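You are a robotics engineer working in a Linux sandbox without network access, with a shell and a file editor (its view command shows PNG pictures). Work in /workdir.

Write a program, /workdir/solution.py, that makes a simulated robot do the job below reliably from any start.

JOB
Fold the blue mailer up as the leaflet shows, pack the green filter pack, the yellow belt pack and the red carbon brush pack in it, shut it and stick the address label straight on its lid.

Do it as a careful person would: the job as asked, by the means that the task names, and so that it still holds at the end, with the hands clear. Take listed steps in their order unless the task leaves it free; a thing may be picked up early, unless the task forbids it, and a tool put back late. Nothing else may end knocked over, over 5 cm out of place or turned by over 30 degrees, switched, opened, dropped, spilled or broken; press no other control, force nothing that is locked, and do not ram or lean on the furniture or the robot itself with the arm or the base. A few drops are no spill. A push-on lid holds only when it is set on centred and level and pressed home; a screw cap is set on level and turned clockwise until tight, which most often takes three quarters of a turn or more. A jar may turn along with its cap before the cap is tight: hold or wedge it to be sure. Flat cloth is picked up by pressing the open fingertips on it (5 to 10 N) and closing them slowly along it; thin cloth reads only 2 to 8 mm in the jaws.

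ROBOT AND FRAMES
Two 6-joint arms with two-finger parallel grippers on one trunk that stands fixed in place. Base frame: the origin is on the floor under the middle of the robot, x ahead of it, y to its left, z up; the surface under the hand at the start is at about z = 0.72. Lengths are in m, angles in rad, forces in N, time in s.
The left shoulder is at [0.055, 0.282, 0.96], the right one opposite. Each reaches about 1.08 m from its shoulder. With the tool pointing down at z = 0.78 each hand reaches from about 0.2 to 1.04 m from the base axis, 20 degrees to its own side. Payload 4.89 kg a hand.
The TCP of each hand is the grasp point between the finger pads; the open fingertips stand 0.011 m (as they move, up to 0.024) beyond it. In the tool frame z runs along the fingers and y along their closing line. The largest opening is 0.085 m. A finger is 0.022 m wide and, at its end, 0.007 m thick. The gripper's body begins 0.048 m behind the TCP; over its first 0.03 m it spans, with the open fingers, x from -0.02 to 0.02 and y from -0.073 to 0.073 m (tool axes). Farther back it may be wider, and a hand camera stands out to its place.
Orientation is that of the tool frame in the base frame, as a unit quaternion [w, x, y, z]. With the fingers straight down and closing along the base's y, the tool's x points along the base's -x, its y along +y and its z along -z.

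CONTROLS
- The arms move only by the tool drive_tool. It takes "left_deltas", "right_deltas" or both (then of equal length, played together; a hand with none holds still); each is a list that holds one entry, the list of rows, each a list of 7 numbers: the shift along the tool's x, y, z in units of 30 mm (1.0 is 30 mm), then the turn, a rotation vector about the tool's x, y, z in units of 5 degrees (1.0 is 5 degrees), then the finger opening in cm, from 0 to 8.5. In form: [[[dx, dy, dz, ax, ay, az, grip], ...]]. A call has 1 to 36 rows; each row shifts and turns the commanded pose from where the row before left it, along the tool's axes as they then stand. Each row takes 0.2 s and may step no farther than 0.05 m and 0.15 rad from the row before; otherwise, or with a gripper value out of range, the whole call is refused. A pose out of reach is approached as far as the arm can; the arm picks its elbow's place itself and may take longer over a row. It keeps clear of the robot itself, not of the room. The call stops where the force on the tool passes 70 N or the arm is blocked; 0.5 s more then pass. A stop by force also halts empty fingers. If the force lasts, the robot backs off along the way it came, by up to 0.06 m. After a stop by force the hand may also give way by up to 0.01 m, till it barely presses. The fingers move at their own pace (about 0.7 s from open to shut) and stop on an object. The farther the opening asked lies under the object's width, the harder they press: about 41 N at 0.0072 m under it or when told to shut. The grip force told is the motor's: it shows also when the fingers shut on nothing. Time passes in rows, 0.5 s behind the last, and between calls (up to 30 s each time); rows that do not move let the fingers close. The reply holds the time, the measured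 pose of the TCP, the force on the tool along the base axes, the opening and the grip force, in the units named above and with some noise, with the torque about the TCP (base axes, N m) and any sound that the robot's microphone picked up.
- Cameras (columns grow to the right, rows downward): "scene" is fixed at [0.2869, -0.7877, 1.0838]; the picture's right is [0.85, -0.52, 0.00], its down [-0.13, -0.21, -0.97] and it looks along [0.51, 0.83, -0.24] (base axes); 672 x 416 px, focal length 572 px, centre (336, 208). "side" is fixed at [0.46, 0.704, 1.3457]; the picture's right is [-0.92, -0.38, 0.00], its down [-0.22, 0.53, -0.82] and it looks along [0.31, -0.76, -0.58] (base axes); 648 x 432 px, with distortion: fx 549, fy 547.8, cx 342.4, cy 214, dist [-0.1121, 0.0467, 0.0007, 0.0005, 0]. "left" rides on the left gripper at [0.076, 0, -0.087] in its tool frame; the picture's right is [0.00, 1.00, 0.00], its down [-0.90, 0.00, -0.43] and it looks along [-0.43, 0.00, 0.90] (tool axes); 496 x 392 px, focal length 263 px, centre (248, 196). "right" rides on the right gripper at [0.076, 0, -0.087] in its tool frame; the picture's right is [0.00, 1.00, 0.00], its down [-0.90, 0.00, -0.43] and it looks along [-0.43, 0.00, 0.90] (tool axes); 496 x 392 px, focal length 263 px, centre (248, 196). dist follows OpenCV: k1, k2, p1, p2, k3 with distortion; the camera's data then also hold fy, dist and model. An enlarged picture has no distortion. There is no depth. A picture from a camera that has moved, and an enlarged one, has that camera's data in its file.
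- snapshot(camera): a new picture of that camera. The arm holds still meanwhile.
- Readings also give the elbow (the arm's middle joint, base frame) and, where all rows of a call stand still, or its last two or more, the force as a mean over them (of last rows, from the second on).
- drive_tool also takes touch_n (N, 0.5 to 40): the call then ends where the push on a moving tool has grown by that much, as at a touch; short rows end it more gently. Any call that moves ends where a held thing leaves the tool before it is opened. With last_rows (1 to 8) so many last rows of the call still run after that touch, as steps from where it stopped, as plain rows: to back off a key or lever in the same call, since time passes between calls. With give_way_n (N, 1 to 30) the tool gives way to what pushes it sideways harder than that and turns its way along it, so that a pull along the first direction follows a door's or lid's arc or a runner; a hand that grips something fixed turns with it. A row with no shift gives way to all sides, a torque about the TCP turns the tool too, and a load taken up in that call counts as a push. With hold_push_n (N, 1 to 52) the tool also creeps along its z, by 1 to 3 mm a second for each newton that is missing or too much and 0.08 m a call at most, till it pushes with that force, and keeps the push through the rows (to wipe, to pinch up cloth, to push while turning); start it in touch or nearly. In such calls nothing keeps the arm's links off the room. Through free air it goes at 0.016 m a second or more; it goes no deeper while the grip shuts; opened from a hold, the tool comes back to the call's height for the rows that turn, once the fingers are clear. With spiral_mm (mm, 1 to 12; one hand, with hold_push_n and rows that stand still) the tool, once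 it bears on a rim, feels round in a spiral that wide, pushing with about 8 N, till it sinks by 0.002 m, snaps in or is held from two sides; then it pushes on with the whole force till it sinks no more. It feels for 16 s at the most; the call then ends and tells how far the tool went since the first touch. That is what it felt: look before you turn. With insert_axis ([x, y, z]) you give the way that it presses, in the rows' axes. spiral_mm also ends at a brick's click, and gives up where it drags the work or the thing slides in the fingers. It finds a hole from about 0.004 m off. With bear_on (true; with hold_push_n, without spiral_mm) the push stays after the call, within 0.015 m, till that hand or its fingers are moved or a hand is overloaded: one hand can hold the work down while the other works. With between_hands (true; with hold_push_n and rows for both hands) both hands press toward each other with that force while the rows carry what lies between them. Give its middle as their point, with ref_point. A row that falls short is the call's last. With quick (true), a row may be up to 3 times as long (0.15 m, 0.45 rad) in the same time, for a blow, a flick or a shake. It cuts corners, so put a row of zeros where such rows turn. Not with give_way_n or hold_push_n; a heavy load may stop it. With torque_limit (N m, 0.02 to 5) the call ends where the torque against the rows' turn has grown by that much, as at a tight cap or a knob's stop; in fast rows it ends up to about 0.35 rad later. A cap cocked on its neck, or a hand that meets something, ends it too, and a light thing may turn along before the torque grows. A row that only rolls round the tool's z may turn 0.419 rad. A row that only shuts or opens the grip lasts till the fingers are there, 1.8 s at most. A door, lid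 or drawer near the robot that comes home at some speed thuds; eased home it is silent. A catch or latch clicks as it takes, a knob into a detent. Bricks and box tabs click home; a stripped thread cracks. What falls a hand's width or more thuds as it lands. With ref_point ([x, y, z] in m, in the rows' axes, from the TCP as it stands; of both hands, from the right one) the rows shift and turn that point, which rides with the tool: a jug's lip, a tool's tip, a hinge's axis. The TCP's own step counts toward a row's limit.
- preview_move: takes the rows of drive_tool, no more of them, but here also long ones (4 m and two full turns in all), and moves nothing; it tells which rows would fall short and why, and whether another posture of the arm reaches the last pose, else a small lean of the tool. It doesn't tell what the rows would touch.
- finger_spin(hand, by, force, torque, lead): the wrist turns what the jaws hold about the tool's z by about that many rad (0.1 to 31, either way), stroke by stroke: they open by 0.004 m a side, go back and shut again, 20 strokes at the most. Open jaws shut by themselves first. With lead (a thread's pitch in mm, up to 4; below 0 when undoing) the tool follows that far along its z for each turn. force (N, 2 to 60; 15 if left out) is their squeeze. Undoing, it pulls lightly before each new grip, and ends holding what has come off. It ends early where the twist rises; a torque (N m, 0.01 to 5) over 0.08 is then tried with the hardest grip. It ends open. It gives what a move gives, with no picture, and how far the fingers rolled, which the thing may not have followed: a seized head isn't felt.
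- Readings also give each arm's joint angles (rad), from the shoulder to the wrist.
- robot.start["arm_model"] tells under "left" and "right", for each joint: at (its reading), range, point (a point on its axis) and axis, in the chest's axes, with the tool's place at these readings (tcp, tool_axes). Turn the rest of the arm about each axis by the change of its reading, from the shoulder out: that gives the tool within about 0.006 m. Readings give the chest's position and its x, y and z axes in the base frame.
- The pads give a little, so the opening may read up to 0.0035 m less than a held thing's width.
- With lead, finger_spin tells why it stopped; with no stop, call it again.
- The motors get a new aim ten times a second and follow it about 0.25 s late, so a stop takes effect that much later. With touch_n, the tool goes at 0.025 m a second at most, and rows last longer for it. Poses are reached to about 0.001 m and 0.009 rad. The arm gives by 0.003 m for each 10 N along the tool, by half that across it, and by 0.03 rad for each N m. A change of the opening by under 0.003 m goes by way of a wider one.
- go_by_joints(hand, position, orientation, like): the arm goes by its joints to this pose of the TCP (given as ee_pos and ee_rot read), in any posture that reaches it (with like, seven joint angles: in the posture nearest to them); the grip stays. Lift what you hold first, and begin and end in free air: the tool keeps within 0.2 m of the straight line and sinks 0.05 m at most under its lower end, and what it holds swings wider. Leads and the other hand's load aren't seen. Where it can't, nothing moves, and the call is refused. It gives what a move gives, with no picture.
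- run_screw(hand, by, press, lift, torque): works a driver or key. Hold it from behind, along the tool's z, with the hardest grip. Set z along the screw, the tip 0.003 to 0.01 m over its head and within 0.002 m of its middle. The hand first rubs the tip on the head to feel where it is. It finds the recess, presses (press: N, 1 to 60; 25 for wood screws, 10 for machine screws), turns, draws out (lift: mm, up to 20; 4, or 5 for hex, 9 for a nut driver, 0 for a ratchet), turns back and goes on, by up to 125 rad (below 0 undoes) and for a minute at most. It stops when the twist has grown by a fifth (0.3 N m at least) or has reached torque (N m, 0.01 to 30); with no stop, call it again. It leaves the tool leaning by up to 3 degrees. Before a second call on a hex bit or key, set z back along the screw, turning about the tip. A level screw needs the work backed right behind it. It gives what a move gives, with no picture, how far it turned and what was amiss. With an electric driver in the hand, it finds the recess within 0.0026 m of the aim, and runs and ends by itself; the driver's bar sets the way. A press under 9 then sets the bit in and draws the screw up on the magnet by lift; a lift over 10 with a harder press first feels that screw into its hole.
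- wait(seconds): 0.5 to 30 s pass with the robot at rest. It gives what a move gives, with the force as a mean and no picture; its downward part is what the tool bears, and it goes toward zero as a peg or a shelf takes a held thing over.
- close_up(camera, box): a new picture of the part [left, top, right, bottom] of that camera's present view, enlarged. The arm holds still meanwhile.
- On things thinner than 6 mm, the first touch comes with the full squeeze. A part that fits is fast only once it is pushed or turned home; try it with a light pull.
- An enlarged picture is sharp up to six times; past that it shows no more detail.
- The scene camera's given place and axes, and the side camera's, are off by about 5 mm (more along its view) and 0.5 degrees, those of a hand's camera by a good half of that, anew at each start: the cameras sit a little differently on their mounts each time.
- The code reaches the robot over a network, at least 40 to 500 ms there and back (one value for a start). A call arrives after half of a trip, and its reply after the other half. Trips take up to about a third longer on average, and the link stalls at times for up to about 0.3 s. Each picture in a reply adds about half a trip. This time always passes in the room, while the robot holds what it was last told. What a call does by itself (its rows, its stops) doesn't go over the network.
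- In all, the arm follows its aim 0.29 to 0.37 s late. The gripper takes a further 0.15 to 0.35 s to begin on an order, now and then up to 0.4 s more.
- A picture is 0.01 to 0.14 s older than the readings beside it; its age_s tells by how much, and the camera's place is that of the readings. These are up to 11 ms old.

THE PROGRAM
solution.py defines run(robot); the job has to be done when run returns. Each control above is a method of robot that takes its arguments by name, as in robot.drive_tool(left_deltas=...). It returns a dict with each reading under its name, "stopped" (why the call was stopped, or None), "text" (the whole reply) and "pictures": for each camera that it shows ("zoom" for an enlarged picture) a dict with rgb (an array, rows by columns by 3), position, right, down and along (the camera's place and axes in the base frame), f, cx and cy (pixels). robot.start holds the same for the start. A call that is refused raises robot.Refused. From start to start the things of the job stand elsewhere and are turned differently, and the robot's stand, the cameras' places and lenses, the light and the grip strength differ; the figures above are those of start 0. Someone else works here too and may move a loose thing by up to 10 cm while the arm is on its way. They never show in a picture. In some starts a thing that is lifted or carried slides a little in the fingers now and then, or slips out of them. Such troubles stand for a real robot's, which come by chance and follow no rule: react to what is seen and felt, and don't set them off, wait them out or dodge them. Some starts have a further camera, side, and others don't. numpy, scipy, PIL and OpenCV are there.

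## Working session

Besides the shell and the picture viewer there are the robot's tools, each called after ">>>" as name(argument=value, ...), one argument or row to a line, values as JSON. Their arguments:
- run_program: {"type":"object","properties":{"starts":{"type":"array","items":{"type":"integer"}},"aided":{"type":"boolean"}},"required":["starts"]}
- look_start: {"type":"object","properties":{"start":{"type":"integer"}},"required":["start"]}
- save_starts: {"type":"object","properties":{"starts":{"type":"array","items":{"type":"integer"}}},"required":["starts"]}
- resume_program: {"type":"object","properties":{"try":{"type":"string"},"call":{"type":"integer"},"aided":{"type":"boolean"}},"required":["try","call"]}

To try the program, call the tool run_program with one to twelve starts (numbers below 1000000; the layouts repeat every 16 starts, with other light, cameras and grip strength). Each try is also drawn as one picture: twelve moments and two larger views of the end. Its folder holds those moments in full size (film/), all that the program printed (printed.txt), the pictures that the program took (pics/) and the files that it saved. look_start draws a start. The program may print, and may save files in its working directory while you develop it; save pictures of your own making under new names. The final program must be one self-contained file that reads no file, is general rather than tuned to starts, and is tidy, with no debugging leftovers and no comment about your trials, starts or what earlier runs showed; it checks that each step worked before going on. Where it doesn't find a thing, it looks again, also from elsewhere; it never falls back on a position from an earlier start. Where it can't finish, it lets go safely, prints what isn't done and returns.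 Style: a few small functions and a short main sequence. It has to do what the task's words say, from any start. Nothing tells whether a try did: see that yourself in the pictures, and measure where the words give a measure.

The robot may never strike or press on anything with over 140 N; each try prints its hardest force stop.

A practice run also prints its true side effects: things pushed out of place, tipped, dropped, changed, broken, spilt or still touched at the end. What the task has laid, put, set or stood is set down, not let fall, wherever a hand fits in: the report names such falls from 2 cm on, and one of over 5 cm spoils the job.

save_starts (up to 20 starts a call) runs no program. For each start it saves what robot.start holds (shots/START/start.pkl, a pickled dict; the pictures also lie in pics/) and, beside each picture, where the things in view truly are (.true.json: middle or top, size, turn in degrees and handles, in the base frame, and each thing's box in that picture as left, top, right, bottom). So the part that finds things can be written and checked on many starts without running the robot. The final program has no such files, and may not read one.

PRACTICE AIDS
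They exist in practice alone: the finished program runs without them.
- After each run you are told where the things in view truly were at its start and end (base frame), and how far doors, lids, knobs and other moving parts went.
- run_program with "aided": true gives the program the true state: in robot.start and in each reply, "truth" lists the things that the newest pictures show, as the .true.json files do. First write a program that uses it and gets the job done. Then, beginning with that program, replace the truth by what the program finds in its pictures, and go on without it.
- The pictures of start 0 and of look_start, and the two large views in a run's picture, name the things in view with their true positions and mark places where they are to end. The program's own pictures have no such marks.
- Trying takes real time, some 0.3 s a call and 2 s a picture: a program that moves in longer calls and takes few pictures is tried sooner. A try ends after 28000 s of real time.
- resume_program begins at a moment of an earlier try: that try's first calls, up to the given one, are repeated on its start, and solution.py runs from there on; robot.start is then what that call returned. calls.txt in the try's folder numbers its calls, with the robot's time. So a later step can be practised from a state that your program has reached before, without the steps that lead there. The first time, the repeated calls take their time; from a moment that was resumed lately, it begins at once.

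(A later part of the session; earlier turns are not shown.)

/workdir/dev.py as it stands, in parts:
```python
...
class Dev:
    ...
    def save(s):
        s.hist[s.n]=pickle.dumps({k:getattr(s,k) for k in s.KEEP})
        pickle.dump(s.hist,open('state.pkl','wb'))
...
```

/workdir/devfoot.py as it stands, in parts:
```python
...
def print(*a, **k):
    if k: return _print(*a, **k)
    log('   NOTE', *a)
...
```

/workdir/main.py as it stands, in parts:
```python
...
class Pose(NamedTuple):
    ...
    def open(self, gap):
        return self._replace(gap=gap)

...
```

```bash
cd /workdir && ls runs/107_start230 runs/107_start230/film && python3 -c "
from PIL import Image
print(Image.open('runs/107_start230/film.png').size)
import glob
for f in sorted(glob.glob('runs/107_start230/film/*')): print(f, Image.open(f).size)
" && cat mont.py && for s in $(seq 230 241); do echo $s $(cat runs/107_start$s/printed.txt) $(ls runs/107_start$s/pics | tail -2); done
```

```text
runs/107_start230:
calls.txt
film
film.png
pics
printed.txt
solution.py

runs/107_start230/film:
00_0s.png
01_43s.png
02_80s.png
03_125s.png
04_185s.png
05_269s.png
06_348s.png
07_484s.png
08_668s.png
09_828s.png
10_973s.png
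11_1079s.png
(1280, 1000)
runs/107_start230/film/00_0s.png (640, 400)
runs/107_start230/film/01_43s.png (640, 400)
runs/107_start230/film/02_80s.png (640, 400)
runs/107_start230/film/03_125s.png (640, 400)
runs/107_start230/film/04_185s.png (640, 400)
runs/107_start230/film/05_269s.png (640, 400)
runs/107_start230/film/06_348s.png (640, 400)
runs/107_start230/film/07_484s.png (640, 400)
runs/107_start230/film/08_668s.png (640, 400)
runs/107_start230/film/09_828s.png (640, 400)
runs/107_start230/film/10_973s.png (640, 400)
runs/107_start230/film/11_1079s.png (640, 400)
import sys
from PIL import Image, ImageDraw
import os
def mont(fs,cols,out='/tmp/m.png',scale=1.0):
    ims=[Image.open(f).convert('RGB') for f in fs]
    W=int(max(i.size[0] for i in ims)*scale);H=int(max(i.size[1] for i in ims)*scale)
    m=Image.new('RGB',(W*cols,H*((len(ims)+cols-1)//cols)))
    for k,(i,f) in enumerate(zip(ims,fs)):
        i=i.resize((int(i.size[0]*scale),int(i.size[1]*scale)),Image.LANCZOS)
        ImageDraw.Draw(i).text((3,3),os.path.basename(f),fill=(255,0,255))
        m.paste(i,((k%cols)*W,(k//cols)*H))
    m.save(out)
if __name__=='__main__':
    mont(sys.argv[4:],int(sys.argv[2]),sys.argv[1],float(sys.argv[3]))
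230 The mailer is folded, packed, shut and labelled. 442_right.json 442_right.png
231 The mailer is folded, packed, shut and labelled. 414_right.json 414_right.png
232 The mailer is folded, packed, shut and labelled. 435_right.json 435_right.png
233 The mailer is folded, packed, shut and labelled. 434_right.json 434_right.png
234 The mailer is folded, packed, shut and labelled. 420_right.json 420_right.png
235 The mailer is folded, packed, shut and labelled. 453_right.json 453_right.png
236 The mailer is folded, packed, shut and labelled. 443_right.json 443_right.png
237 The mailer is folded, packed, shut and labelled. 423_right.json 423_right.png
238 The mailer is folded, packed, shut and labelled. 436_right.json 436_right.png
239 The mailer is folded, packed, shut and labelled. 466_right.json 466_right.png
240 The mailer is folded, packed, shut and labelled. 424_right.json 424_right.png
241 The mailer is folded, packed, shut and labelled. 435_right.json 435_right.png
```

View /workdir/runs/107_start230/film.png

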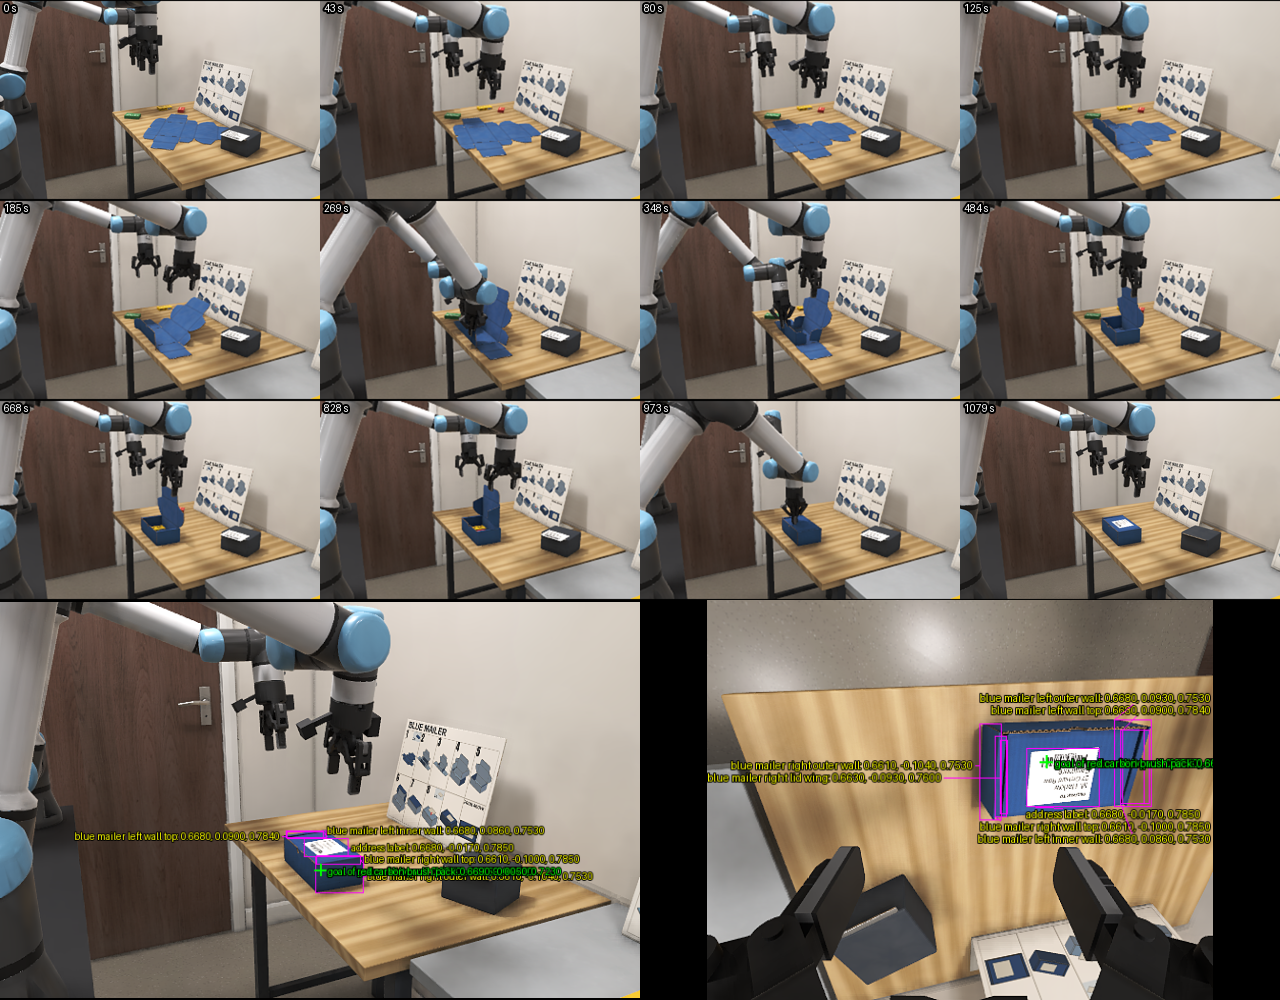

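```bash
cd /workdir && python3 - <<'EOF'
import glob
from PIL import Image, ImageDraw
tiles=[]
for s in range(230,242):
    f=sorted(glob.glob(f'runs/107_start{s}/pics/*_right.png'))[-1]
    im=Image.open(f).convert('RGB').crop((150,20,496,260)).resize((415,288),Image.LANCZOS)
    ImageDraw.Draw(im).text((4,4),str(s),fill=(255,0,255))
    tiles.append(im)
m=Image.new('RGB',(415*4,288*3))
for k,t in enumerate(tiles): m.paste(t,((k%4)*415,(k//4)*288))
m.save('/tmp/ends107.png')
EOF
cp solution.py good_107.py
```

```text
(no output)
```

View /tmp/ends107.png

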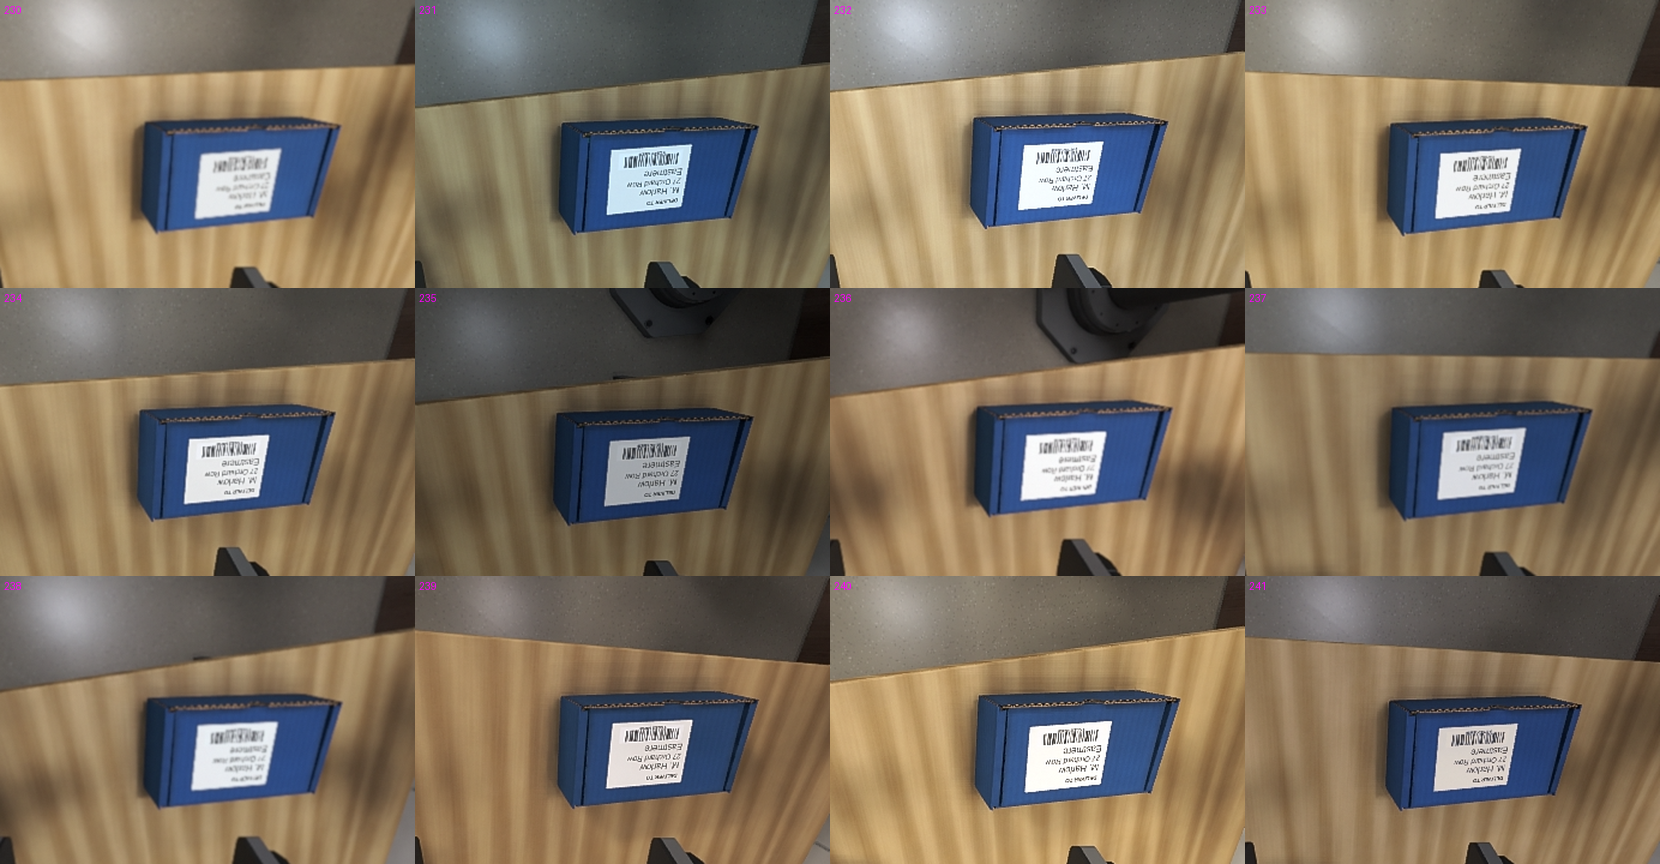

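>>> run_program(
  starts=[226,242,243,244,245,246,247,248,249,250,251,252],
)

```text
start 226: the program ran to its end; ended at 1006 s after 408 calls; force stops 0; side effects: none; picture: runs/108_start226/film.png
truly, at the start (base frame, m): blue mailer middle [0.745, 0.058, 0.721], turned -127.0 degrees; green filter pack middle [0.79, 0.37, 0.729], turned 119.0 degrees; blue mailer inside top [0.748, 0.055, 0.723], turned -127.0 degrees; yellow belt pack middle [0.92, 0.256, 0.728], turned 121.0 degrees; red carbon brush pack middle [1.009, 0.125, 0.729], turned -59.0 degrees; address label middle [0.83, -0.299, 0.795], turned -95.0 degrees; blue mailer right inner wall middle [0.625, -0.101, 0.721], turned to 0.0 degrees (shut 90.0, open 0.0); blue mailer left front ear middle [0.75, 0.202, 0.721], turned to -0.0 degrees (shut 90.0, open 0.0); blue mailer right wall top middle [0.646, -0.074, 0.721], turned to 0.0 degrees (shut 90.0, open 0.0); blue mailer right back ear middle [0.74, -0.087, 0.721], turned to 0.0 degrees (shut 90.0, open 0.0); blue mailer right outer wall middle [0.667, -0.046, 0.721], turned to -0.0 degrees (shut 90.0, open 0.0); blue mailer right lid wing middle [0.813, -0.132, 0.721], turned to 0.0 degrees (shut 90.0, open 0.0); blue mailer left inner wall middle [0.865, 0.216, 0.721], turned to 0.0 degrees (shut 90.0, open 0.0); blue mailer left wall top middle [0.844, 0.189, 0.721], turned to 0.0 degrees (shut 90.0, open 0.0); blue mailer left outer wall middle [0.823, 0.161, 0.721], turned to -0.0 degrees (shut 90.0, open 0.0); blue mailer front wall middle [0.677, 0.109, 0.721], turned to 0.0 degrees (shut 90.0, open 0.0)
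truly, at the end (base frame, m): blue mailer middle [0.716, 0.063, 0.721], turned -96.0 degrees; green filter pack middle [0.712, 0.011, 0.732], turned 174.0 degrees; blue mailer inside top [0.72, 0.063, 0.723], turned -96.0 degrees; yellow belt pack middle [0.728, 0.117, 0.731], turned 174.0 degrees; red carbon brush pack middle [0.722, 0.068, 0.732], turned -7.0 degrees; address label middle [0.715, 0.046, 0.784], turned -96.0 degrees; blue mailer right wall top middle [0.705, -0.032, 0.785], turned to 83.2 degrees (shut 90.0, open 0.0); blue mailer left wall top middle [0.726, 0.158, 0.785], turned to 90.4 degrees (shut 90.0, open 0.0); blue mailer right lid wing middle [0.708, -0.023, 0.759], turned to 90.7 degrees (shut 90.0, open 0.0); blue mailer right front ear middle [0.675, -0.028, 0.752], turned to 89.5 degrees (shut 90.0, open 0.0); blue mailer left front ear middle [0.696, 0.161, 0.752], turned to 89.5 degrees (shut 90.0, open 0.0); blue mailer right outer wall middle [0.705, -0.035, 0.753], turned to 89.6 degrees (shut 90.0, open 0.0); blue mailer left lid wing middle [0.726, 0.149, 0.759], turned to 90.8 degrees (shut 90.0, open 0.0); blue mailer left outer wall middle [0.726, 0.161, 0.753], turned to 89.6 degrees (shut 90.0, open 0.0); blue mailer right inner wall middle [0.706, -0.028, 0.754], turned to 96.1 degrees (shut 90.0, open 0.0); blue mailer left inner wall middle [0.725, 0.154, 0.753], turned to 88.9 degrees (shut 90.0, open 0.0)
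truly, parts that move: blue mailer right inner wall turns from 90 (shut) to 0 (open) degrees: 0 at the start, 0 to 110.1 on the way, 96.1 at the end; blue mailer left front ear turns from 90 (shut) to 0 (open) degrees: -0 at the start, -27.1 to 163.2 on the way, 89.5 at the end; blue mailer right wall top turns from 90 (shut) to 0 (open) degrees: 0 at the start, -0.4 to 84.4 on the way, 83.2 at the end; blue mailer right back ear turns from 90 (shut) to 0 (open) degrees: 0 at the start, -32.6 to 156.3 on the way, 89.5 at the end; blue mailer right outer wall turns from 90 (shut) to 0 (open) degrees: -0 at the start, -0 to 90.5 on the way, 89.6 at the end; blue mailer right lid wing turns from 90 (shut) to 0 (open) degrees: 0 at the start, 0 to 163 on the way, 90.7 at the end; blue mailer left inner wall turns from 90 (shut) to 0 (open) degrees: 0 at the start, -0.1 to 106.8 on the way, 88.9 at the end; blue mailer left wall top turns from 90 (shut) to 0 (open) degrees: 0 at the start, 0 to 91.5 on the way, 90.4 at the end
Trouble: the back crease stands at -0 degrees
The mailer is folded, packed, shut and labelled.

start 242: the program ran to its end; ended at 1005 s after 418 calls; force stops 0; side effects: none; picture: runs/108_start242/film.png
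truly, at the start (base frame, m): blue mailer middle [0.745, 0.058, 0.721], turned -127.0 degrees; green filter pack middle [0.79, 0.37, 0.729], turned 119.0 degrees; blue mailer inside top [0.748, 0.055, 0.723], turned -127.0 degrees; yellow belt pack middle [0.92, 0.256, 0.728], turned 121.0 degrees; red carbon brush pack middle [1.009, 0.125, 0.729], turned -59.0 degrees; address label middle [0.83, -0.299, 0.795], turned -95.0 degrees; blue mailer right inner wall middle [0.625, -0.101, 0.721], turned to 0.0 degrees (shut 90.0, open 0.0); blue mailer right wall top middle [0.646, -0.074, 0.721], turned to 0.0 degrees (shut 90.0, open 0.0); blue mailer right outer wall middle [0.667, -0.046, 0.721], turned to -0.0 degrees (shut 90.0, open 0.0); blue mailer right back ear middle [0.74, -0.087, 0.721], turned to 0.0 degrees (shut 90.0, open 0.0); blue mailer right front ear middle [0.607, 0.013, 0.721], turned to -0.0 degrees (shut 90.0, open 0.0); blue mailer left front ear middle [0.75, 0.202, 0.721], turned to -0.0 degrees (shut 90.0, open 0.0); blue mailer right lid wing middle [0.813, -0.132, 0.721], turned to 0.0 degrees (shut 90.0, open 0.0); blue mailer left inner wall middle [0.865, 0.216, 0.721], turned to 0.0 degrees (shut 90.0, open 0.0); blue mailer left wall top middle [0.844, 0.189, 0.721], turned to 0.0 degrees (shut 90.0, open 0.0); blue mailer left outer wall middle [0.823, 0.161, 0.721], turned to -0.0 degrees (shut 90.0, open 0.0)
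truly, at the end (base frame, m): blue mailer middle [0.703, 0.061, 0.721], turned -93.0 degrees; green filter pack middle [0.704, 0.011, 0.732], turned 177.0 degrees; blue mailer inside top [0.707, 0.061, 0.723], turned -93.0 degrees; yellow belt pack middle [0.706, 0.116, 0.731], turned -180.0 degrees; red carbon brush pack middle [0.704, 0.063, 0.732], turned -3.0 degrees; address label middle [0.701, 0.04, 0.785], turned -93.0 degrees; blue mailer left wall top middle [0.708, 0.156, 0.785], turned to 89.8 degrees (shut 90.0, open 0.0); blue mailer right wall top middle [0.698, -0.034, 0.785], turned to 86.3 degrees (shut 90.0, open 0.0); blue mailer left lid wing middle [0.712, 0.148, 0.76], turned to 90.5 degrees (shut 90.0, open 0.0); blue mailer right lid wing middle [0.702, -0.025, 0.76], turned to 91.5 degrees (shut 90.0, open 0.0); blue mailer left front ear middle [0.678, 0.158, 0.752], turned to 89.5 degrees (shut 90.0, open 0.0); blue mailer left outer wall middle [0.709, 0.16, 0.753], turned to 89.6 degrees (shut 90.0, open 0.0); blue mailer right front ear middle [0.668, -0.032, 0.752], turned to 89.5 degrees (shut 90.0, open 0.0); blue mailer right outer wall middle [0.697, -0.037, 0.753], turned to 89.6 degrees (shut 90.0, open 0.0); blue mailer left inner wall middle [0.708, 0.152, 0.754], turned to 89.5 degrees (shut 90.0, open 0.0); blue mailer right inner wall middle [0.698, -0.03, 0.754], turned to 93.0 degrees (shut 90.0, open 0.0)
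truly, parts that move: blue mailer right inner wall turns from 90 (shut) to 0 (open) degrees: 0 at the start, 0 to 109.5 on the way, 93 at the end; blue mailer right wall top turns from 90 (shut) to 0 (open) degrees: 0 at the start, -0.3 to 87.1 on the way, 86.3 at the end; blue mailer right outer wall turns from 90 (shut) to 0 (open) degrees: -0 at the start, -0 to 90.4 on the way, 89.6 at the end; blue mailer right back ear turns from 90 (shut) to 0 (open) degrees: 0 at the start, -31.1 to 160.2 on the way, 89.5 at the end; blue mailer right front ear turns from 90 (shut) to 0 (open) degrees: -0 at the start, -47.3 to 161.5 on the way, 89.5 at the end; blue mailer left front ear turns from 90 (shut) to 0 (open) degrees: -0 at the start, -47.3 to 160.7 on the way, 89.5 at the end; blue mailer right lid wing turns from 90 (shut) to 0 (open) degrees: 0 at the start, 0 to 163 on the way, 91.5 at the end; blue mailer left inner wall turns from 90 (shut) to 0 (open) degrees: 0 at the start, 0 to 110 on the way, 89.5 at the end
Trouble: the lid crease stands at 61 degrees
The mailer is folded, packed, shut and labelled.

start 243: the program ran to its end; ended at 831 s after 312 calls; force stops 0; side effects: none; picture: runs/108_start243/film.png
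truly, at the start (base frame, m): blue mailer middle [0.711, 0.025, 0.721], turned -114.0 degrees; green filter pack middle [0.737, 0.313, 0.729], turned 150.0 degrees; blue mailer inside top [0.715, 0.023, 0.723], turned -114.0 degrees; yellow belt pack middle [1.025, 0.352, 0.728], turned 100.0 degrees; red carbon brush pack middle [0.957, 0.2, 0.729], turned -137.0 degrees; address label middle [0.909, -0.281, 0.795], turned -94.0 degrees; blue mailer right inner wall middle [0.631, -0.157, 0.721], turned to 0.0 degrees (shut 90.0, open 0.0); blue mailer right front ear middle [0.587, -0.05, 0.721], turned to -0.0 degrees (shut 90.0, open 0.0); blue mailer right wall top middle [0.645, -0.126, 0.721], turned to 0.0 degrees (shut 90.0, open 0.0); blue mailer right outer wall middle [0.659, -0.094, 0.721], turned to -0.0 degrees (shut 90.0, open 0.0); blue mailer right back ear middle [0.74, -0.117, 0.721], turned to 0.0 degrees (shut 90.0, open 0.0); blue mailer front wall middle [0.634, 0.059, 0.721], turned to 0.0 degrees (shut 90.0, open 0.0); blue mailer back wall middle [0.789, -0.009, 0.721], turned to -0.0 degrees (shut 90.0, open 0.0); blue mailer right lid wing middle [0.821, -0.144, 0.721], turned to 0.0 degrees (shut 90.0, open 0.0); blue mailer left inner wall middle [0.791, 0.207, 0.721], turned to 0.0 degrees (shut 90.0, open 0.0); blue mailer left front ear middle [0.682, 0.167, 0.721], turned to -0.0 degrees (shut 90.0, open 0.0)
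truly, at the end (base frame, m): blue mailer middle [0.653, 0.038, 0.721], turned -97.0 degrees; green filter pack middle [0.737, 0.313, 0.729], turned 150.0 degrees; blue mailer inside top [0.657, 0.037, 0.723], turned -97.0 degrees; yellow belt pack middle [1.025, 0.352, 0.728], turned 100.0 degrees; red carbon brush pack middle [0.957, 0.2, 0.729], turned -137.0 degrees; address label middle [0.909, -0.281, 0.795], turned -94.0 degrees; blue mailer right lid wing middle [0.691, -0.078, 0.837], turned to 0.5 degrees (shut 90.0, open 0.0); blue mailer left lid wing middle [0.717, 0.141, 0.837], turned to 0.0 degrees (shut 90.0, open 0.0); blue mailer left inner wall middle [0.667, 0.158, 0.785], turned to 74.1 degrees (shut 90.0, open 0.0); blue mailer tuck flap middle [0.702, 0.032, 0.916], turned to 0.6 degrees (shut 90.0, open 0.0); blue mailer right wall top middle [0.642, -0.057, 0.784], turned to 90.6 degrees (shut 90.0, open 0.0); blue mailer left wall top middle [0.67, 0.184, 0.766], turned to 34.9 degrees (shut 90.0, open 0.0); blue mailer right outer wall middle [0.641, -0.06, 0.753], turned to 89.6 degrees (shut 90.0, open 0.0); blue mailer right front ear middle [0.612, -0.053, 0.751], turned to 89.5 degrees (shut 90.0, open 0.0); blue mailer left front ear middle [0.634, 0.135, 0.751], turned to 92.5 degrees (shut 90.0, open 0.0); blue mailer right inner wall middle [0.642, -0.053, 0.753], turned to 88.7 degrees (shut 90.0, open 0.0)
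truly, parts that move: blue mailer right inner wall turns from 90 (shut) to 0 (open) degrees: 0 at the start, 0 to 110.1 on the way, 88.7 at the end; blue mailer right front ear turns from 90 (shut) to 0 (open) degrees: -0 at the start, -44.4 to 161.7 on the way, 89.5 at the end; blue mailer right wall top turns from 90 (shut) to 0 (open) degrees: 0 at the start, -0.4 to 91.8 on the way, 90.6 at the end; blue mailer right outer wall turns from 90 (shut) to 0 (open) degrees: -0 at the start, -0 to 90.4 on the way, 89.6 at the end; blue mailer right back ear turns from 90 (shut) to 0 (open) degrees: 0 at the start, -33.1 to 158 on the way, 89.5 at the end; blue mailer front wall turns from 90 (shut) to 0 (open) degrees: 0 at the start, 0 to 151.2 on the way, 90.2 at the end; blue mailer back wall turns from 90 (shut) to 0 (open) degrees: -0 at the start, -0 to 149.5 on the way, 90.5 at the end; blue mailer right lid wing turns from 90 (shut) to 0 (open) degrees: 0 at the start, 0 to 1.1 on the way, 0.5 at the end
Trouble: the side wall does not fold flat
Trouble: the side wall's tabs have not clicked home
Trouble: the side wall's tabs have not clicked home
Trouble: the side wall's tabs have not clicked home
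Not done: lock the left wall; press the side walls home; put the packs in; fold the left wing; fold the right wing; fold the tuck; tuck the lid in; press the lid shut; peel the label; lay the label on the lid; press the label down

start 244: the program ran to its end; ended at 892 s after 370 calls; force stops 0; side effects: none; picture: runs/108_start244/film.png
truly, at the start (base frame, m): blue mailer middle [0.684, -0.075, 0.721], turned -84.0 degrees; green filter pack middle [0.689, 0.254, 0.729], turned 144.0 degrees; blue mailer inside top [0.688, -0.075, 0.723], turned -84.0 degrees; yellow belt pack middle [0.839, 0.262, 0.728], turned -49.0 degrees; red carbon brush pack middle [0.92, 0.137, 0.729], turned 74.0 degrees; address label middle [0.921, -0.377, 0.795], turned -94.0 degrees; blue mailer right front ear middle [0.612, -0.201, 0.721], turned to -0.0 degrees (shut 90.0, open 0.0); blue mailer front wall middle [0.599, -0.084, 0.721], turned to 0.0 degrees (shut 90.0, open 0.0); blue mailer right outer wall middle [0.697, -0.204, 0.721], turned to -0.0 degrees (shut 90.0, open 0.0); blue mailer left inner wall middle [0.664, 0.123, 0.721], turned to 0.0 degrees (shut 90.0, open 0.0); blue mailer right wall top middle [0.7, -0.239, 0.721], turned to 0.0 degrees (shut 90.0, open 0.0); blue mailer right inner wall middle [0.704, -0.273, 0.721], turned to 0.0 degrees (shut 90.0, open 0.0); blue mailer left wall top middle [0.667, 0.089, 0.721], turned to 0.0 degrees (shut 90.0, open 0.0); blue mailer left front ear middle [0.588, 0.034, 0.721], turned to -0.0 degrees (shut 90.0, open 0.0); blue mailer left outer wall middle [0.671, 0.054, 0.721], turned to -0.0 degrees (shut 90.0, open 0.0); blue mailer right back ear middle [0.779, -0.184, 0.721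], turned to 0.0 degrees (shut 90.0, open 0.0)
truly, at the end (base frame, m): blue mailer middle [0.652, -0.037, 0.721], turned -85.0 degrees; green filter pack middle [0.658, -0.088, 0.732], turned -176.0 degrees; blue mailer inside top [0.656, -0.037, 0.723], turned -85.0 degrees; yellow belt pack middle [0.652, 0.016, 0.731], turned 6.0 degrees; red carbon brush pack middle [0.654, -0.03, 0.732], turned -175.0 degrees; address label middle [0.654, -0.055, 0.784], turned -85.0 degrees; blue mailer right wall top middle [0.66, -0.132, 0.785], turned to 88.0 degrees (shut 90.0, open 0.0); blue mailer left wall top middle [0.644, 0.058, 0.785], turned to 89.4 degrees (shut 90.0, open 0.0); blue mailer right lid wing middle [0.66, -0.123, 0.759], turned to 91.5 degrees (shut 90.0, open 0.0); blue mailer right front ear middle [0.629, -0.134, 0.752], turned to 89.5 degrees (shut 90.0, open 0.0); blue mailer right outer wall middle [0.66, -0.135, 0.753], turned to 89.6 degrees (shut 90.0, open 0.0); blue mailer left front ear middle [0.613, 0.055, 0.752], turned to 89.5 degrees (shut 90.0, open 0.0); blue mailer left lid wing middle [0.645, 0.049, 0.759], turned to 91.3 degrees (shut 90.0, open 0.0); blue mailer left outer wall middle [0.643, 0.061, 0.753], turned to 89.6 degrees (shut 90.0, open 0.0); blue mailer right inner wall middle [0.659, -0.128, 0.754], turned to 91.3 degrees (shut 90.0, open 0.0); blue mailer left inner wall middle [0.644, 0.054, 0.754], turned to 90.0 degrees (shut 90.0, open 0.0)
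truly, parts that move: blue mailer right front ear turns from 90 (shut) to 0 (open) degrees: -0 at the start, -45 to 165.2 on the way, 89.5 at the end; blue mailer front wall turns from 90 (shut) to 0 (open) degrees: 0 at the start, 0 to 151.3 on the way, 89.1 at the end; blue mailer right outer wall turns from 90 (shut) to 0 (open) degrees: -0 at the start, -0 to 90.5 on the way, 89.6 at the end; blue mailer left inner wall turns from 90 (shut) to 0 (open) degrees: 0 at the start, 0 to 107.1 on the way, 90 at the end; blue mailer right wall top turns from 90 (shut) to 0 (open) degrees: 0 at the start, -0.4 to 89.9 on the way, 88 at the end; blue mailer right inner wall turns from 90 (shut) to 0 (open) degrees: 0 at the start, 0 to 110.2 on the way, 91.3 at the end; blue mailer left wall top turns from 90 (shut) to 0 (open) degrees: 0 at the start, 0 to 90.4 on the way, 89.4 at the end; blue mailer left front ear turns from 90 (shut) to 0 (open) degrees: -0 at the start, -45 to 166.4 on the way, 89.5 at the end
The mailer is folded, packed, shut and labelled.

start 245: the program ran to its end; ended at 988 s after 380 calls; force stops 0; side effects: none; picture: runs/108_start245/film.png
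truly, at the start (base frame, m): blue mailer middle [0.717, -0.102, 0.721], turned -90.0 degrees; green filter pack middle [0.909, 0.164, 0.729], turned 133.0 degrees; blue mailer inside top [0.721, -0.102, 0.723], turned -90.0 degrees; yellow belt pack middle [0.662, 0.253, 0.728], turned 48.0 degrees; red carbon brush pack middle [0.968, 0.061, 0.729], turned -178.0 degrees; address label middle [0.852, -0.356, 0.795], turned -53.0 degrees; blue mailer right front ear middle [0.634, -0.221, 0.721], turned to -0.0 degrees (shut 90.0, open 0.0); blue mailer right inner wall middle [0.718, -0.301, 0.721], turned to 0.0 degrees (shut 90.0, open 0.0); blue mailer right wall top middle [0.718, -0.267, 0.721], turned to 0.0 degrees (shut 90.0, open 0.0); blue mailer right outer wall middle [0.718, -0.232, 0.721], turned to -0.0 degrees (shut 90.0, open 0.0); blue mailer left inner wall middle [0.716, 0.097, 0.721], turned to 0.0 degrees (shut 90.0, open 0.0); blue mailer left front ear middle [0.633, 0.016, 0.721], turned to -0.0 degrees (shut 90.0, open 0.0); blue mailer left wall top middle [0.716, 0.063, 0.721], turned to 0.0 degrees (shut 90.0, open 0.0); blue mailer front wall middle [0.632, -0.103, 0.721], turned to 0.0 degrees (shut 90.0, open 0.0); blue mailer right back ear middle [0.801, -0.22, 0.721], turned to 0.0 degrees (shut 90.0, open 0.0); blue mailer left outer wall middle [0.716, 0.028, 0.721], turned to -0.0 degrees (shut 90.0, open 0.0)
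truly, at the end (base frame, m): blue mailer middle [0.655, -0.025, 0.721], turned -88.0 degrees; green filter pack middle [0.653, 0.025, 0.732], turned -177.0 degrees; blue mailer inside top [0.659, -0.025, 0.723], turned -88.0 degrees; yellow belt pack middle [0.661, -0.08, 0.731], turned 5.0 degrees; red carbon brush pack middle [0.656, -0.03, 0.732], turned -178.0 degrees; address label middle [0.658, -0.044, 0.788], turned -88.0 degrees; blue mailer right wall top middle [0.658, -0.121, 0.784], turned to 92.2 degrees (shut 90.0, open 0.0); blue mailer left wall top middle [0.652, 0.07, 0.784], turned to 92.5 degrees (shut 90.0, open 0.0); blue mailer right lid wing middle [0.657, -0.113, 0.763], turned to 89.4 degrees (shut 90.0, open 0.0); blue mailer left lid wing middle [0.652, 0.061, 0.763], turned to 91.2 degrees (shut 90.0, open 0.0); blue mailer right front ear middle [0.627, -0.121, 0.752], turned to 89.5 degrees (shut 90.0, open 0.0); blue mailer right outer wall middle [0.658, -0.124, 0.753], turned to 89.6 degrees (shut 90.0, open 0.0); blue mailer left front ear middle [0.621, 0.069, 0.752], turned to 89.5 degrees (shut 90.0, open 0.0); blue mailer left outer wall middle [0.652, 0.073, 0.753], turned to 89.6 degrees (shut 90.0, open 0.0); blue mailer right inner wall middle [0.658, -0.117, 0.753], turned to 87.1 degrees (shut 90.0, open 0.0); blue mailer left inner wall middle [0.652, 0.066, 0.753], turned to 86.8 degrees (shut 90.0, open 0.0)
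truly, parts that move: blue mailer right front ear turns from 90 (shut) to 0 (open) degrees: -0 at the start, -45.4 to 169.4 on the way, 89.5 at the end; blue mailer right inner wall turns from 90 (shut) to 0 (open) degrees: 0 at the start, 0 to 108.1 on the way, 87.1 at the end; blue mailer right wall top turns from 90 (shut) to 0 (open) degrees: 0 at the start, -0.4 to 93.9 on the way, 92.2 at the end; blue mailer right outer wall turns from 90 (shut) to 0 (open) degrees: -0 at the start, -0 to 90.5 on the way, 89.6 at the end; blue mailer left inner wall turns from 90 (shut) to 0 (open) degrees: 0 at the start, 0 to 109.5 on the way, 86.8 at the end; blue mailer left front ear turns from 90 (shut) to 0 (open) degrees: -0 at the start, -45.4 to 162.2 on the way, 89.5 at the end; blue mailer left wall top turns from 90 (shut) to 0 (open) degrees: 0 at the start, 0 to 98.7 on the way, 92.5 at the end; blue mailer front wall turns from 90 (shut) to 0 (open) degrees: 0 at the start, 0 to 151.5 on the way, 89.1 at the end
The mailer is folded, packed, shut and labelled.

start 246: the program ran to its end; ended at 898 s after 377 calls; force stops 0; side effects: none; picture: runs/108_start246/film.png
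truly, at the start (base frame, m): blue mailer middle [0.751, 0.047, 0.721], turned -128.0 degrees; green filter pack middle [0.637, 0.298, 0.729], turned 144.0 degrees; blue mailer inside top [0.754, 0.045, 0.723], turned -128.0 degrees; yellow belt pack middle [0.864, 0.362, 0.728], turned -3.0 degrees; red carbon brush pack middle [0.935, 0.282, 0.729], turned 52.0 degrees; address label middle [0.854, -0.286, 0.795], turned -69.0 degrees; blue mailer right inner wall middle [0.628, -0.11, 0.721], turned to 0.0 degrees (shut 90.0, open 0.0); blue mailer right wall top middle [0.649, -0.083, 0.721], turned to 0.0 degrees (shut 90.0, open 0.0); blue mailer right front ear middle [0.612, 0.005, 0.721], turned to -0.0 degrees (shut 90.0, open 0.0); blue mailer right outer wall middle [0.671, -0.055, 0.721], turned to -0.0 degrees (shut 90.0, open 0.0); blue mailer right back ear middle [0.744, -0.098, 0.721], turned to 0.0 degrees (shut 90.0, open 0.0); blue mailer front wall middle [0.684, 0.099, 0.721], turned to 0.0 degrees (shut 90.0, open 0.0); blue mailer right lid wing middle [0.816, -0.143, 0.721], turned to 0.0 degrees (shut 90.0, open 0.0); blue mailer back wall middle [0.818, -0.005, 0.721], turned to -0.0 degrees (shut 90.0, open 0.0); blue mailer left front ear middle [0.758, 0.192, 0.721], turned to -0.0 degrees (shut 90.0, open 0.0)
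truly, at the end (base frame, m): blue mailer middle [0.658, -0.009, 0.721], turned -92.0 degrees; green filter pack middle [0.659, -0.063, 0.732], turned 178.0 degrees; blue mailer inside top [0.662, -0.009, 0.723], turned -92.0 degrees; yellow belt pack middle [0.665, 0.045, 0.731], turned -4.0 degrees; red carbon brush pack middle [0.662, -0.005, 0.732], turned -2.0 degrees; address label middle [0.658, -0.029, 0.784], turned -91.0 degrees; blue mailer left wall top middle [0.661, 0.086, 0.784], turned to 91.3 degrees (shut 90.0, open 0.0); blue mailer right wall top middle [0.656, -0.105, 0.785], turned to 86.9 degrees (shut 90.0, open 0.0); blue mailer left front ear middle [0.631, 0.087, 0.752], turned to 89.5 degrees (shut 90.0, open 0.0); blue mailer right lid wing middle [0.657, -0.097, 0.759], turned to 89.1 degrees (shut 90.0, open 0.0); blue mailer left lid wing middle [0.662, 0.077, 0.759], turned to 92.1 degrees (shut 90.0, open 0.0); blue mailer right front ear middle [0.625, -0.104, 0.752], turned to 89.5 degrees (shut 90.0, open 0.0); blue mailer left outer wall middle [0.661, 0.089, 0.753], turned to 89.6 degrees (shut 90.0, open 0.0); blue mailer right outer wall middle [0.656, -0.108, 0.753], turned to 89.6 degrees (shut 90.0, open 0.0); blue mailer right inner wall middle [0.656, -0.101, 0.754], turned to 92.4 degrees (shut 90.0, open 0.0); blue mailer left inner wall middle [0.661, 0.082, 0.753], turned to 88.0 degrees (shut 90.0, open 0.0)
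truly, parts that move: blue mailer right inner wall turns from 90 (shut) to 0 (open) degrees: 0 at the start, 0 to 108.3 on the way, 92.4 at the end; blue mailer right wall top turns from 90 (shut) to 0 (open) degrees: 0 at the start, -0.3 to 91.8 on the way, 86.9 at the end; blue mailer right front ear turns from 90 (shut) to 0 (open) degrees: -0 at the start, -49.8 to 165.5 on the way, 89.5 at the end; blue mailer right outer wall turns from 90 (shut) to 0 (open) degrees: -0 at the start, -0.1 to 90.5 on the way, 89.6 at the end; blue mailer right back ear turns from 90 (shut) to 0 (open) degrees: 0 at the start, -33.9 to 156.2 on the way, 89.5 at the end; blue mailer front wall turns from 90 (shut) to 0 (open) degrees: 0 at the start, 0 to 152.6 on the way, 89.1 at the end; blue mailer right lid wing turns from 90 (shut) to 0 (open) degrees: 0 at the start, 0 to 162.2 on the way, 89.1 at the end; blue mailer back wall turns from 90 (shut) to 0 (open) degrees: -0 at the start, -0 to 149.7 on the way, 91 at the end
The mailer is folded, packed, shut and labelled.

start 247: the program ran to its end; ended at 839 s after 357 calls; force stops 0; side effects: none; picture: runs/108_start247/film.png
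truly, at the start (base frame, m): blue mailer middle [0.695, 0.059, 0.721], turned -80.0 degrees; green filter pack middle [0.721, 0.403, 0.729], turned 17.0 degrees; blue mailer inside top [0.699, 0.06, 0.723], turned -80.0 degrees; yellow belt pack middle [0.847, 0.412, 0.728], turned 10.0 degrees; red carbon brush pack middle [0.782, 0.307, 0.729], turned 155.0 degrees; address label middle [0.69, -0.246, 0.795], turned -77.0 degrees; blue mailer left inner wall middle [0.661, 0.255, 0.721], turned to 0.0 degrees (shut 90.0, open 0.0); blue mailer left wall top middle [0.667, 0.222, 0.721], turned to 0.0 degrees (shut 90.0, open 0.0); blue mailer right front ear middle [0.633, -0.072, 0.721], turned to -0.0 degrees (shut 90.0, open 0.0); blue mailer left outer wall middle [0.673, 0.187, 0.721], turned to -0.0 degrees (shut 90.0, open 0.0); blue mailer front wall middle [0.612, 0.045, 0.721], turned to 0.0 degrees (shut 90.0, open 0.0); blue mailer left front ear middle [0.593, 0.162, 0.721], turned to -0.0 degrees (shut 90.0, open 0.0); blue mailer right outer wall middle [0.717, -0.069, 0.721], turned to -0.0 degrees (shut 90.0, open 0.0); blue mailer left back ear middle [0.757, 0.19, 0.721], turned to 0.0 degrees (shut 90.0, open 0.0); blue mailer right wall top middle [0.723, -0.103, 0.721], turned to 0.0 degrees (shut 90.0, open 0.0); blue mailer right inner wall middle [0.729, -0.137, 0.721], turned to 0.0 degrees (shut 90.0, open 0.0)
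truly, at the end (base frame, m): blue mailer middle [0.607, 0.118, 0.721], turned -90.0 degrees; green filter pack middle [0.609, 0.069, 0.732], turned -1.0 degrees; blue mailer inside top [0.611, 0.118, 0.723], turned -90.0 degrees; yellow belt pack middle [0.609, 0.127, 0.731], turned 0.0 degrees; red carbon brush pack middle [0.61, 0.178, 0.732], turned -180.0 degrees; address label middle [0.607, 0.102, 0.784], turned -88.0 degrees; blue mailer right wall top middle [0.607, 0.023, 0.785], turned to 85.7 degrees (shut 90.0, open 0.0); blue mailer left wall top middle [0.606, 0.213, 0.784], turned to 93.3 degrees (shut 90.0, open 0.0); blue mailer right lid wing middle [0.609, 0.031, 0.759], turned to 89.5 degrees (shut 90.0, open 0.0); blue mailer right front ear middle [0.576, 0.023, 0.752], turned to 89.5 degrees (shut 90.0, open 0.0); blue mailer right outer wall middle [0.607, 0.02, 0.753], turned to 89.6 degrees (shut 90.0, open 0.0); blue mailer left front ear middle [0.576, 0.213, 0.752], turned to 89.5 degrees (shut 90.0, open 0.0); blue mailer left lid wing middle [0.608, 0.205, 0.759], turned to 91.3 degrees (shut 90.0, open 0.0); blue mailer left outer wall middle [0.606, 0.217, 0.753], turned to 89.6 degrees (shut 90.0, open 0.0); blue mailer right inner wall middle [0.607, 0.027, 0.754], turned to 93.6 degrees (shut 90.0, open 0.0); blue mailer left inner wall middle [0.606, 0.21, 0.753], turned to 86.0 degrees (shut 90.0, open 0.0)
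truly, parts that move: blue mailer left inner wall turns from 90 (shut) to 0 (open) degrees: 0 at the start, 0 to 101.8 on the way, 86 at the end; blue mailer left wall top turns from 90 (shut) to 0 (open) degrees: 0 at the start, 0 to 95.7 on the way, 93.3 at the end; blue mailer right front ear turns from 90 (shut) to 0 (open) degrees: -0 at the start, -33.9 to 169 on the way, 89.5 at the end; blue mailer left outer wall turns from 90 (shut) to 0 (open) degrees: -0 at the start, -0.1 to 90.4 on the way, 89.6 at the end; blue mailer front wall turns from 90 (shut) to 0 (open) degrees: 0 at the start, 0 to 148.5 on the way, 89.1 at the end; blue mailer left front ear turns from 90 (shut) to 0 (open) degrees: -0 at the start, -33.9 to 164.4 on the way, 89.5 at the end; blue mailer right outer wall turns from 90 (shut) to 0 (open) degrees: -0 at the start, -0 to 90.5 on the way, 89.6 at the end; blue mailer left back ear turns from 90 (shut) to 0 (open) degrees: 0 at the start, -32 to 156.3 on the way, 89.5 at the end
The mailer is folded, packed, shut and labelled.

start 248: the program ran to its end; ended at 867 s after 377 calls; force stops 0; side effects: none; picture: runs/108_start248/film.png
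truly, at the start (base frame, m): blue mailer middle [0.763, 0.055, 0.721], turned -96.0 degrees; green filter pack middle [0.76, 0.425, 0.729], turned -19.0 degrees; blue mailer inside top [0.767, 0.055, 0.723], turned -96.0 degrees; yellow belt pack middle [1.048, 0.378, 0.728], turned -108.0 degrees; red carbon brush pack middle [0.964, 0.283, 0.729], turned 45.0 degrees; address label middle [1.009, -0.247, 0.795], turned -79.0 degrees; blue mailer right front ear middle [0.668, -0.054, 0.721], turned to -0.0 degrees (shut 90.0, open 0.0); blue mailer left front ear middle [0.692, 0.182, 0.721], turned to -0.0 degrees (shut 90.0, open 0.0); blue mailer right wall top middle [0.747, -0.109, 0.721], turned to 0.0 degrees (shut 90.0, open 0.0); blue mailer right inner wall middle [0.743, -0.143, 0.721], turned to 0.0 degrees (shut 90.0, open 0.0); blue mailer right outer wall middle [0.75, -0.074, 0.721], turned to -0.0 degrees (shut 90.0, open 0.0); blue mailer front wall middle [0.679, 0.064, 0.721], turned to -0.0 degrees (shut 90.0, open 0.0); blue mailer left inner wall middle [0.784, 0.253, 0.721], turned to 0.0 degrees (shut 90.0, open 0.0); blue mailer left wall top middle [0.78, 0.219, 0.721], turned to 0.0 degrees (shut 90.0, open 0.0); blue mailer left outer wall middle [0.777, 0.185, 0.721], turned to -0.0 degrees (shut 90.0, open 0.0); blue mailer right back ear middle [0.834, -0.071, 0.721], turned to 0.0 degrees (shut 90.0, open 0.0)
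truly, at the end (base frame, m): blue mailer middle [0.757, 0.05, 0.721], turned -94.0 degrees; green filter pack middle [0.752, -0.001, 0.732], turned -6.0 degrees; blue mailer inside top [0.761, 0.049, 0.723], turned -94.0 degrees; yellow belt pack middle [0.763, 0.059, 0.731], turned 175.0 degrees; red carbon brush pack middle [0.76, 0.11, 0.732], turned -4.0 degrees; address label middle [0.757, 0.028, 0.784], turned -95.0 degrees; blue mailer right wall top middle [0.75, -0.045, 0.784], turned to 91.3 degrees (shut 90.0, open 0.0); blue mailer left wall top middle [0.764, 0.145, 0.785], turned to 88.8 degrees (shut 90.0, open 0.0); blue mailer right lid wing middle [0.752, -0.038, 0.759], turned to 89.1 degrees (shut 90.0, open 0.0); blue mailer right front ear middle [0.719, -0.043, 0.752], turned to 89.5 degrees (shut 90.0, open 0.0); blue mailer right outer wall middle [0.75, -0.049, 0.753], turned to 89.6 degrees (shut 90.0, open 0.0); blue mailer left front ear middle [0.734, 0.147, 0.752], turned to 89.5 degrees (shut 90.0, open 0.0); blue mailer left lid wing middle [0.765, 0.136, 0.759], turned to 90.9 degrees (shut 90.0, open 0.0); blue mailer left outer wall middle [0.764, 0.148, 0.753], turned to 89.6 degrees (shut 90.0, open 0.0); blue mailer right inner wall middle [0.75, -0.042, 0.753], turned to 88.1 degrees (shut 90.0, open 0.0); blue mailer left inner wall middle [0.764, 0.141, 0.754], turned to 90.6 degrees (shut 90.0, open 0.0)
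truly, parts that move: blue mailer right front ear turns from 90 (shut) to 0 (open) degrees: -0 at the start, -48.5 to 163.1 on the way, 89.5 at the end; blue mailer left front ear turns from 90 (shut) to 0 (open) degrees: -0 at the start, -48.5 to 164.2 on the way, 89.5 at the end; blue mailer right wall top turns from 90 (shut) to 0 (open) degrees: 0 at the start, -0.3 to 93.1 on the way, 91.3 at the end; blue mailer right inner wall turns from 90 (shut) to 0 (open) degrees: 0 at the start, 0 to 108.9 on the way, 88.1 at the end; blue mailer right outer wall turns from 90 (shut) to 0 (open) degrees: -0 at the start, -0 to 90.5 on the way, 89.6 at the end; blue mailer front wall turns from 90 (shut) to 0 (open) degrees: -0 at the start, -0 to 152.3 on the way, 89.1 at the end; blue mailer left inner wall turns from 90 (shut) to 0 (open) degrees: 0 at the start, 0 to 109.2 on the way, 90.6 at the end; blue mailer left wall top turns from 90 (shut) to 0 (open) degrees: 0 at the start, 0 to 90.1 on the way, 88.8 at the end
The mailer is folded, packed, shut and labelled.

start 249: the program ran to its end; ended at 1060 s after 402 calls; force stops 0; side effects: none; picture: runs/108_start249/film.png
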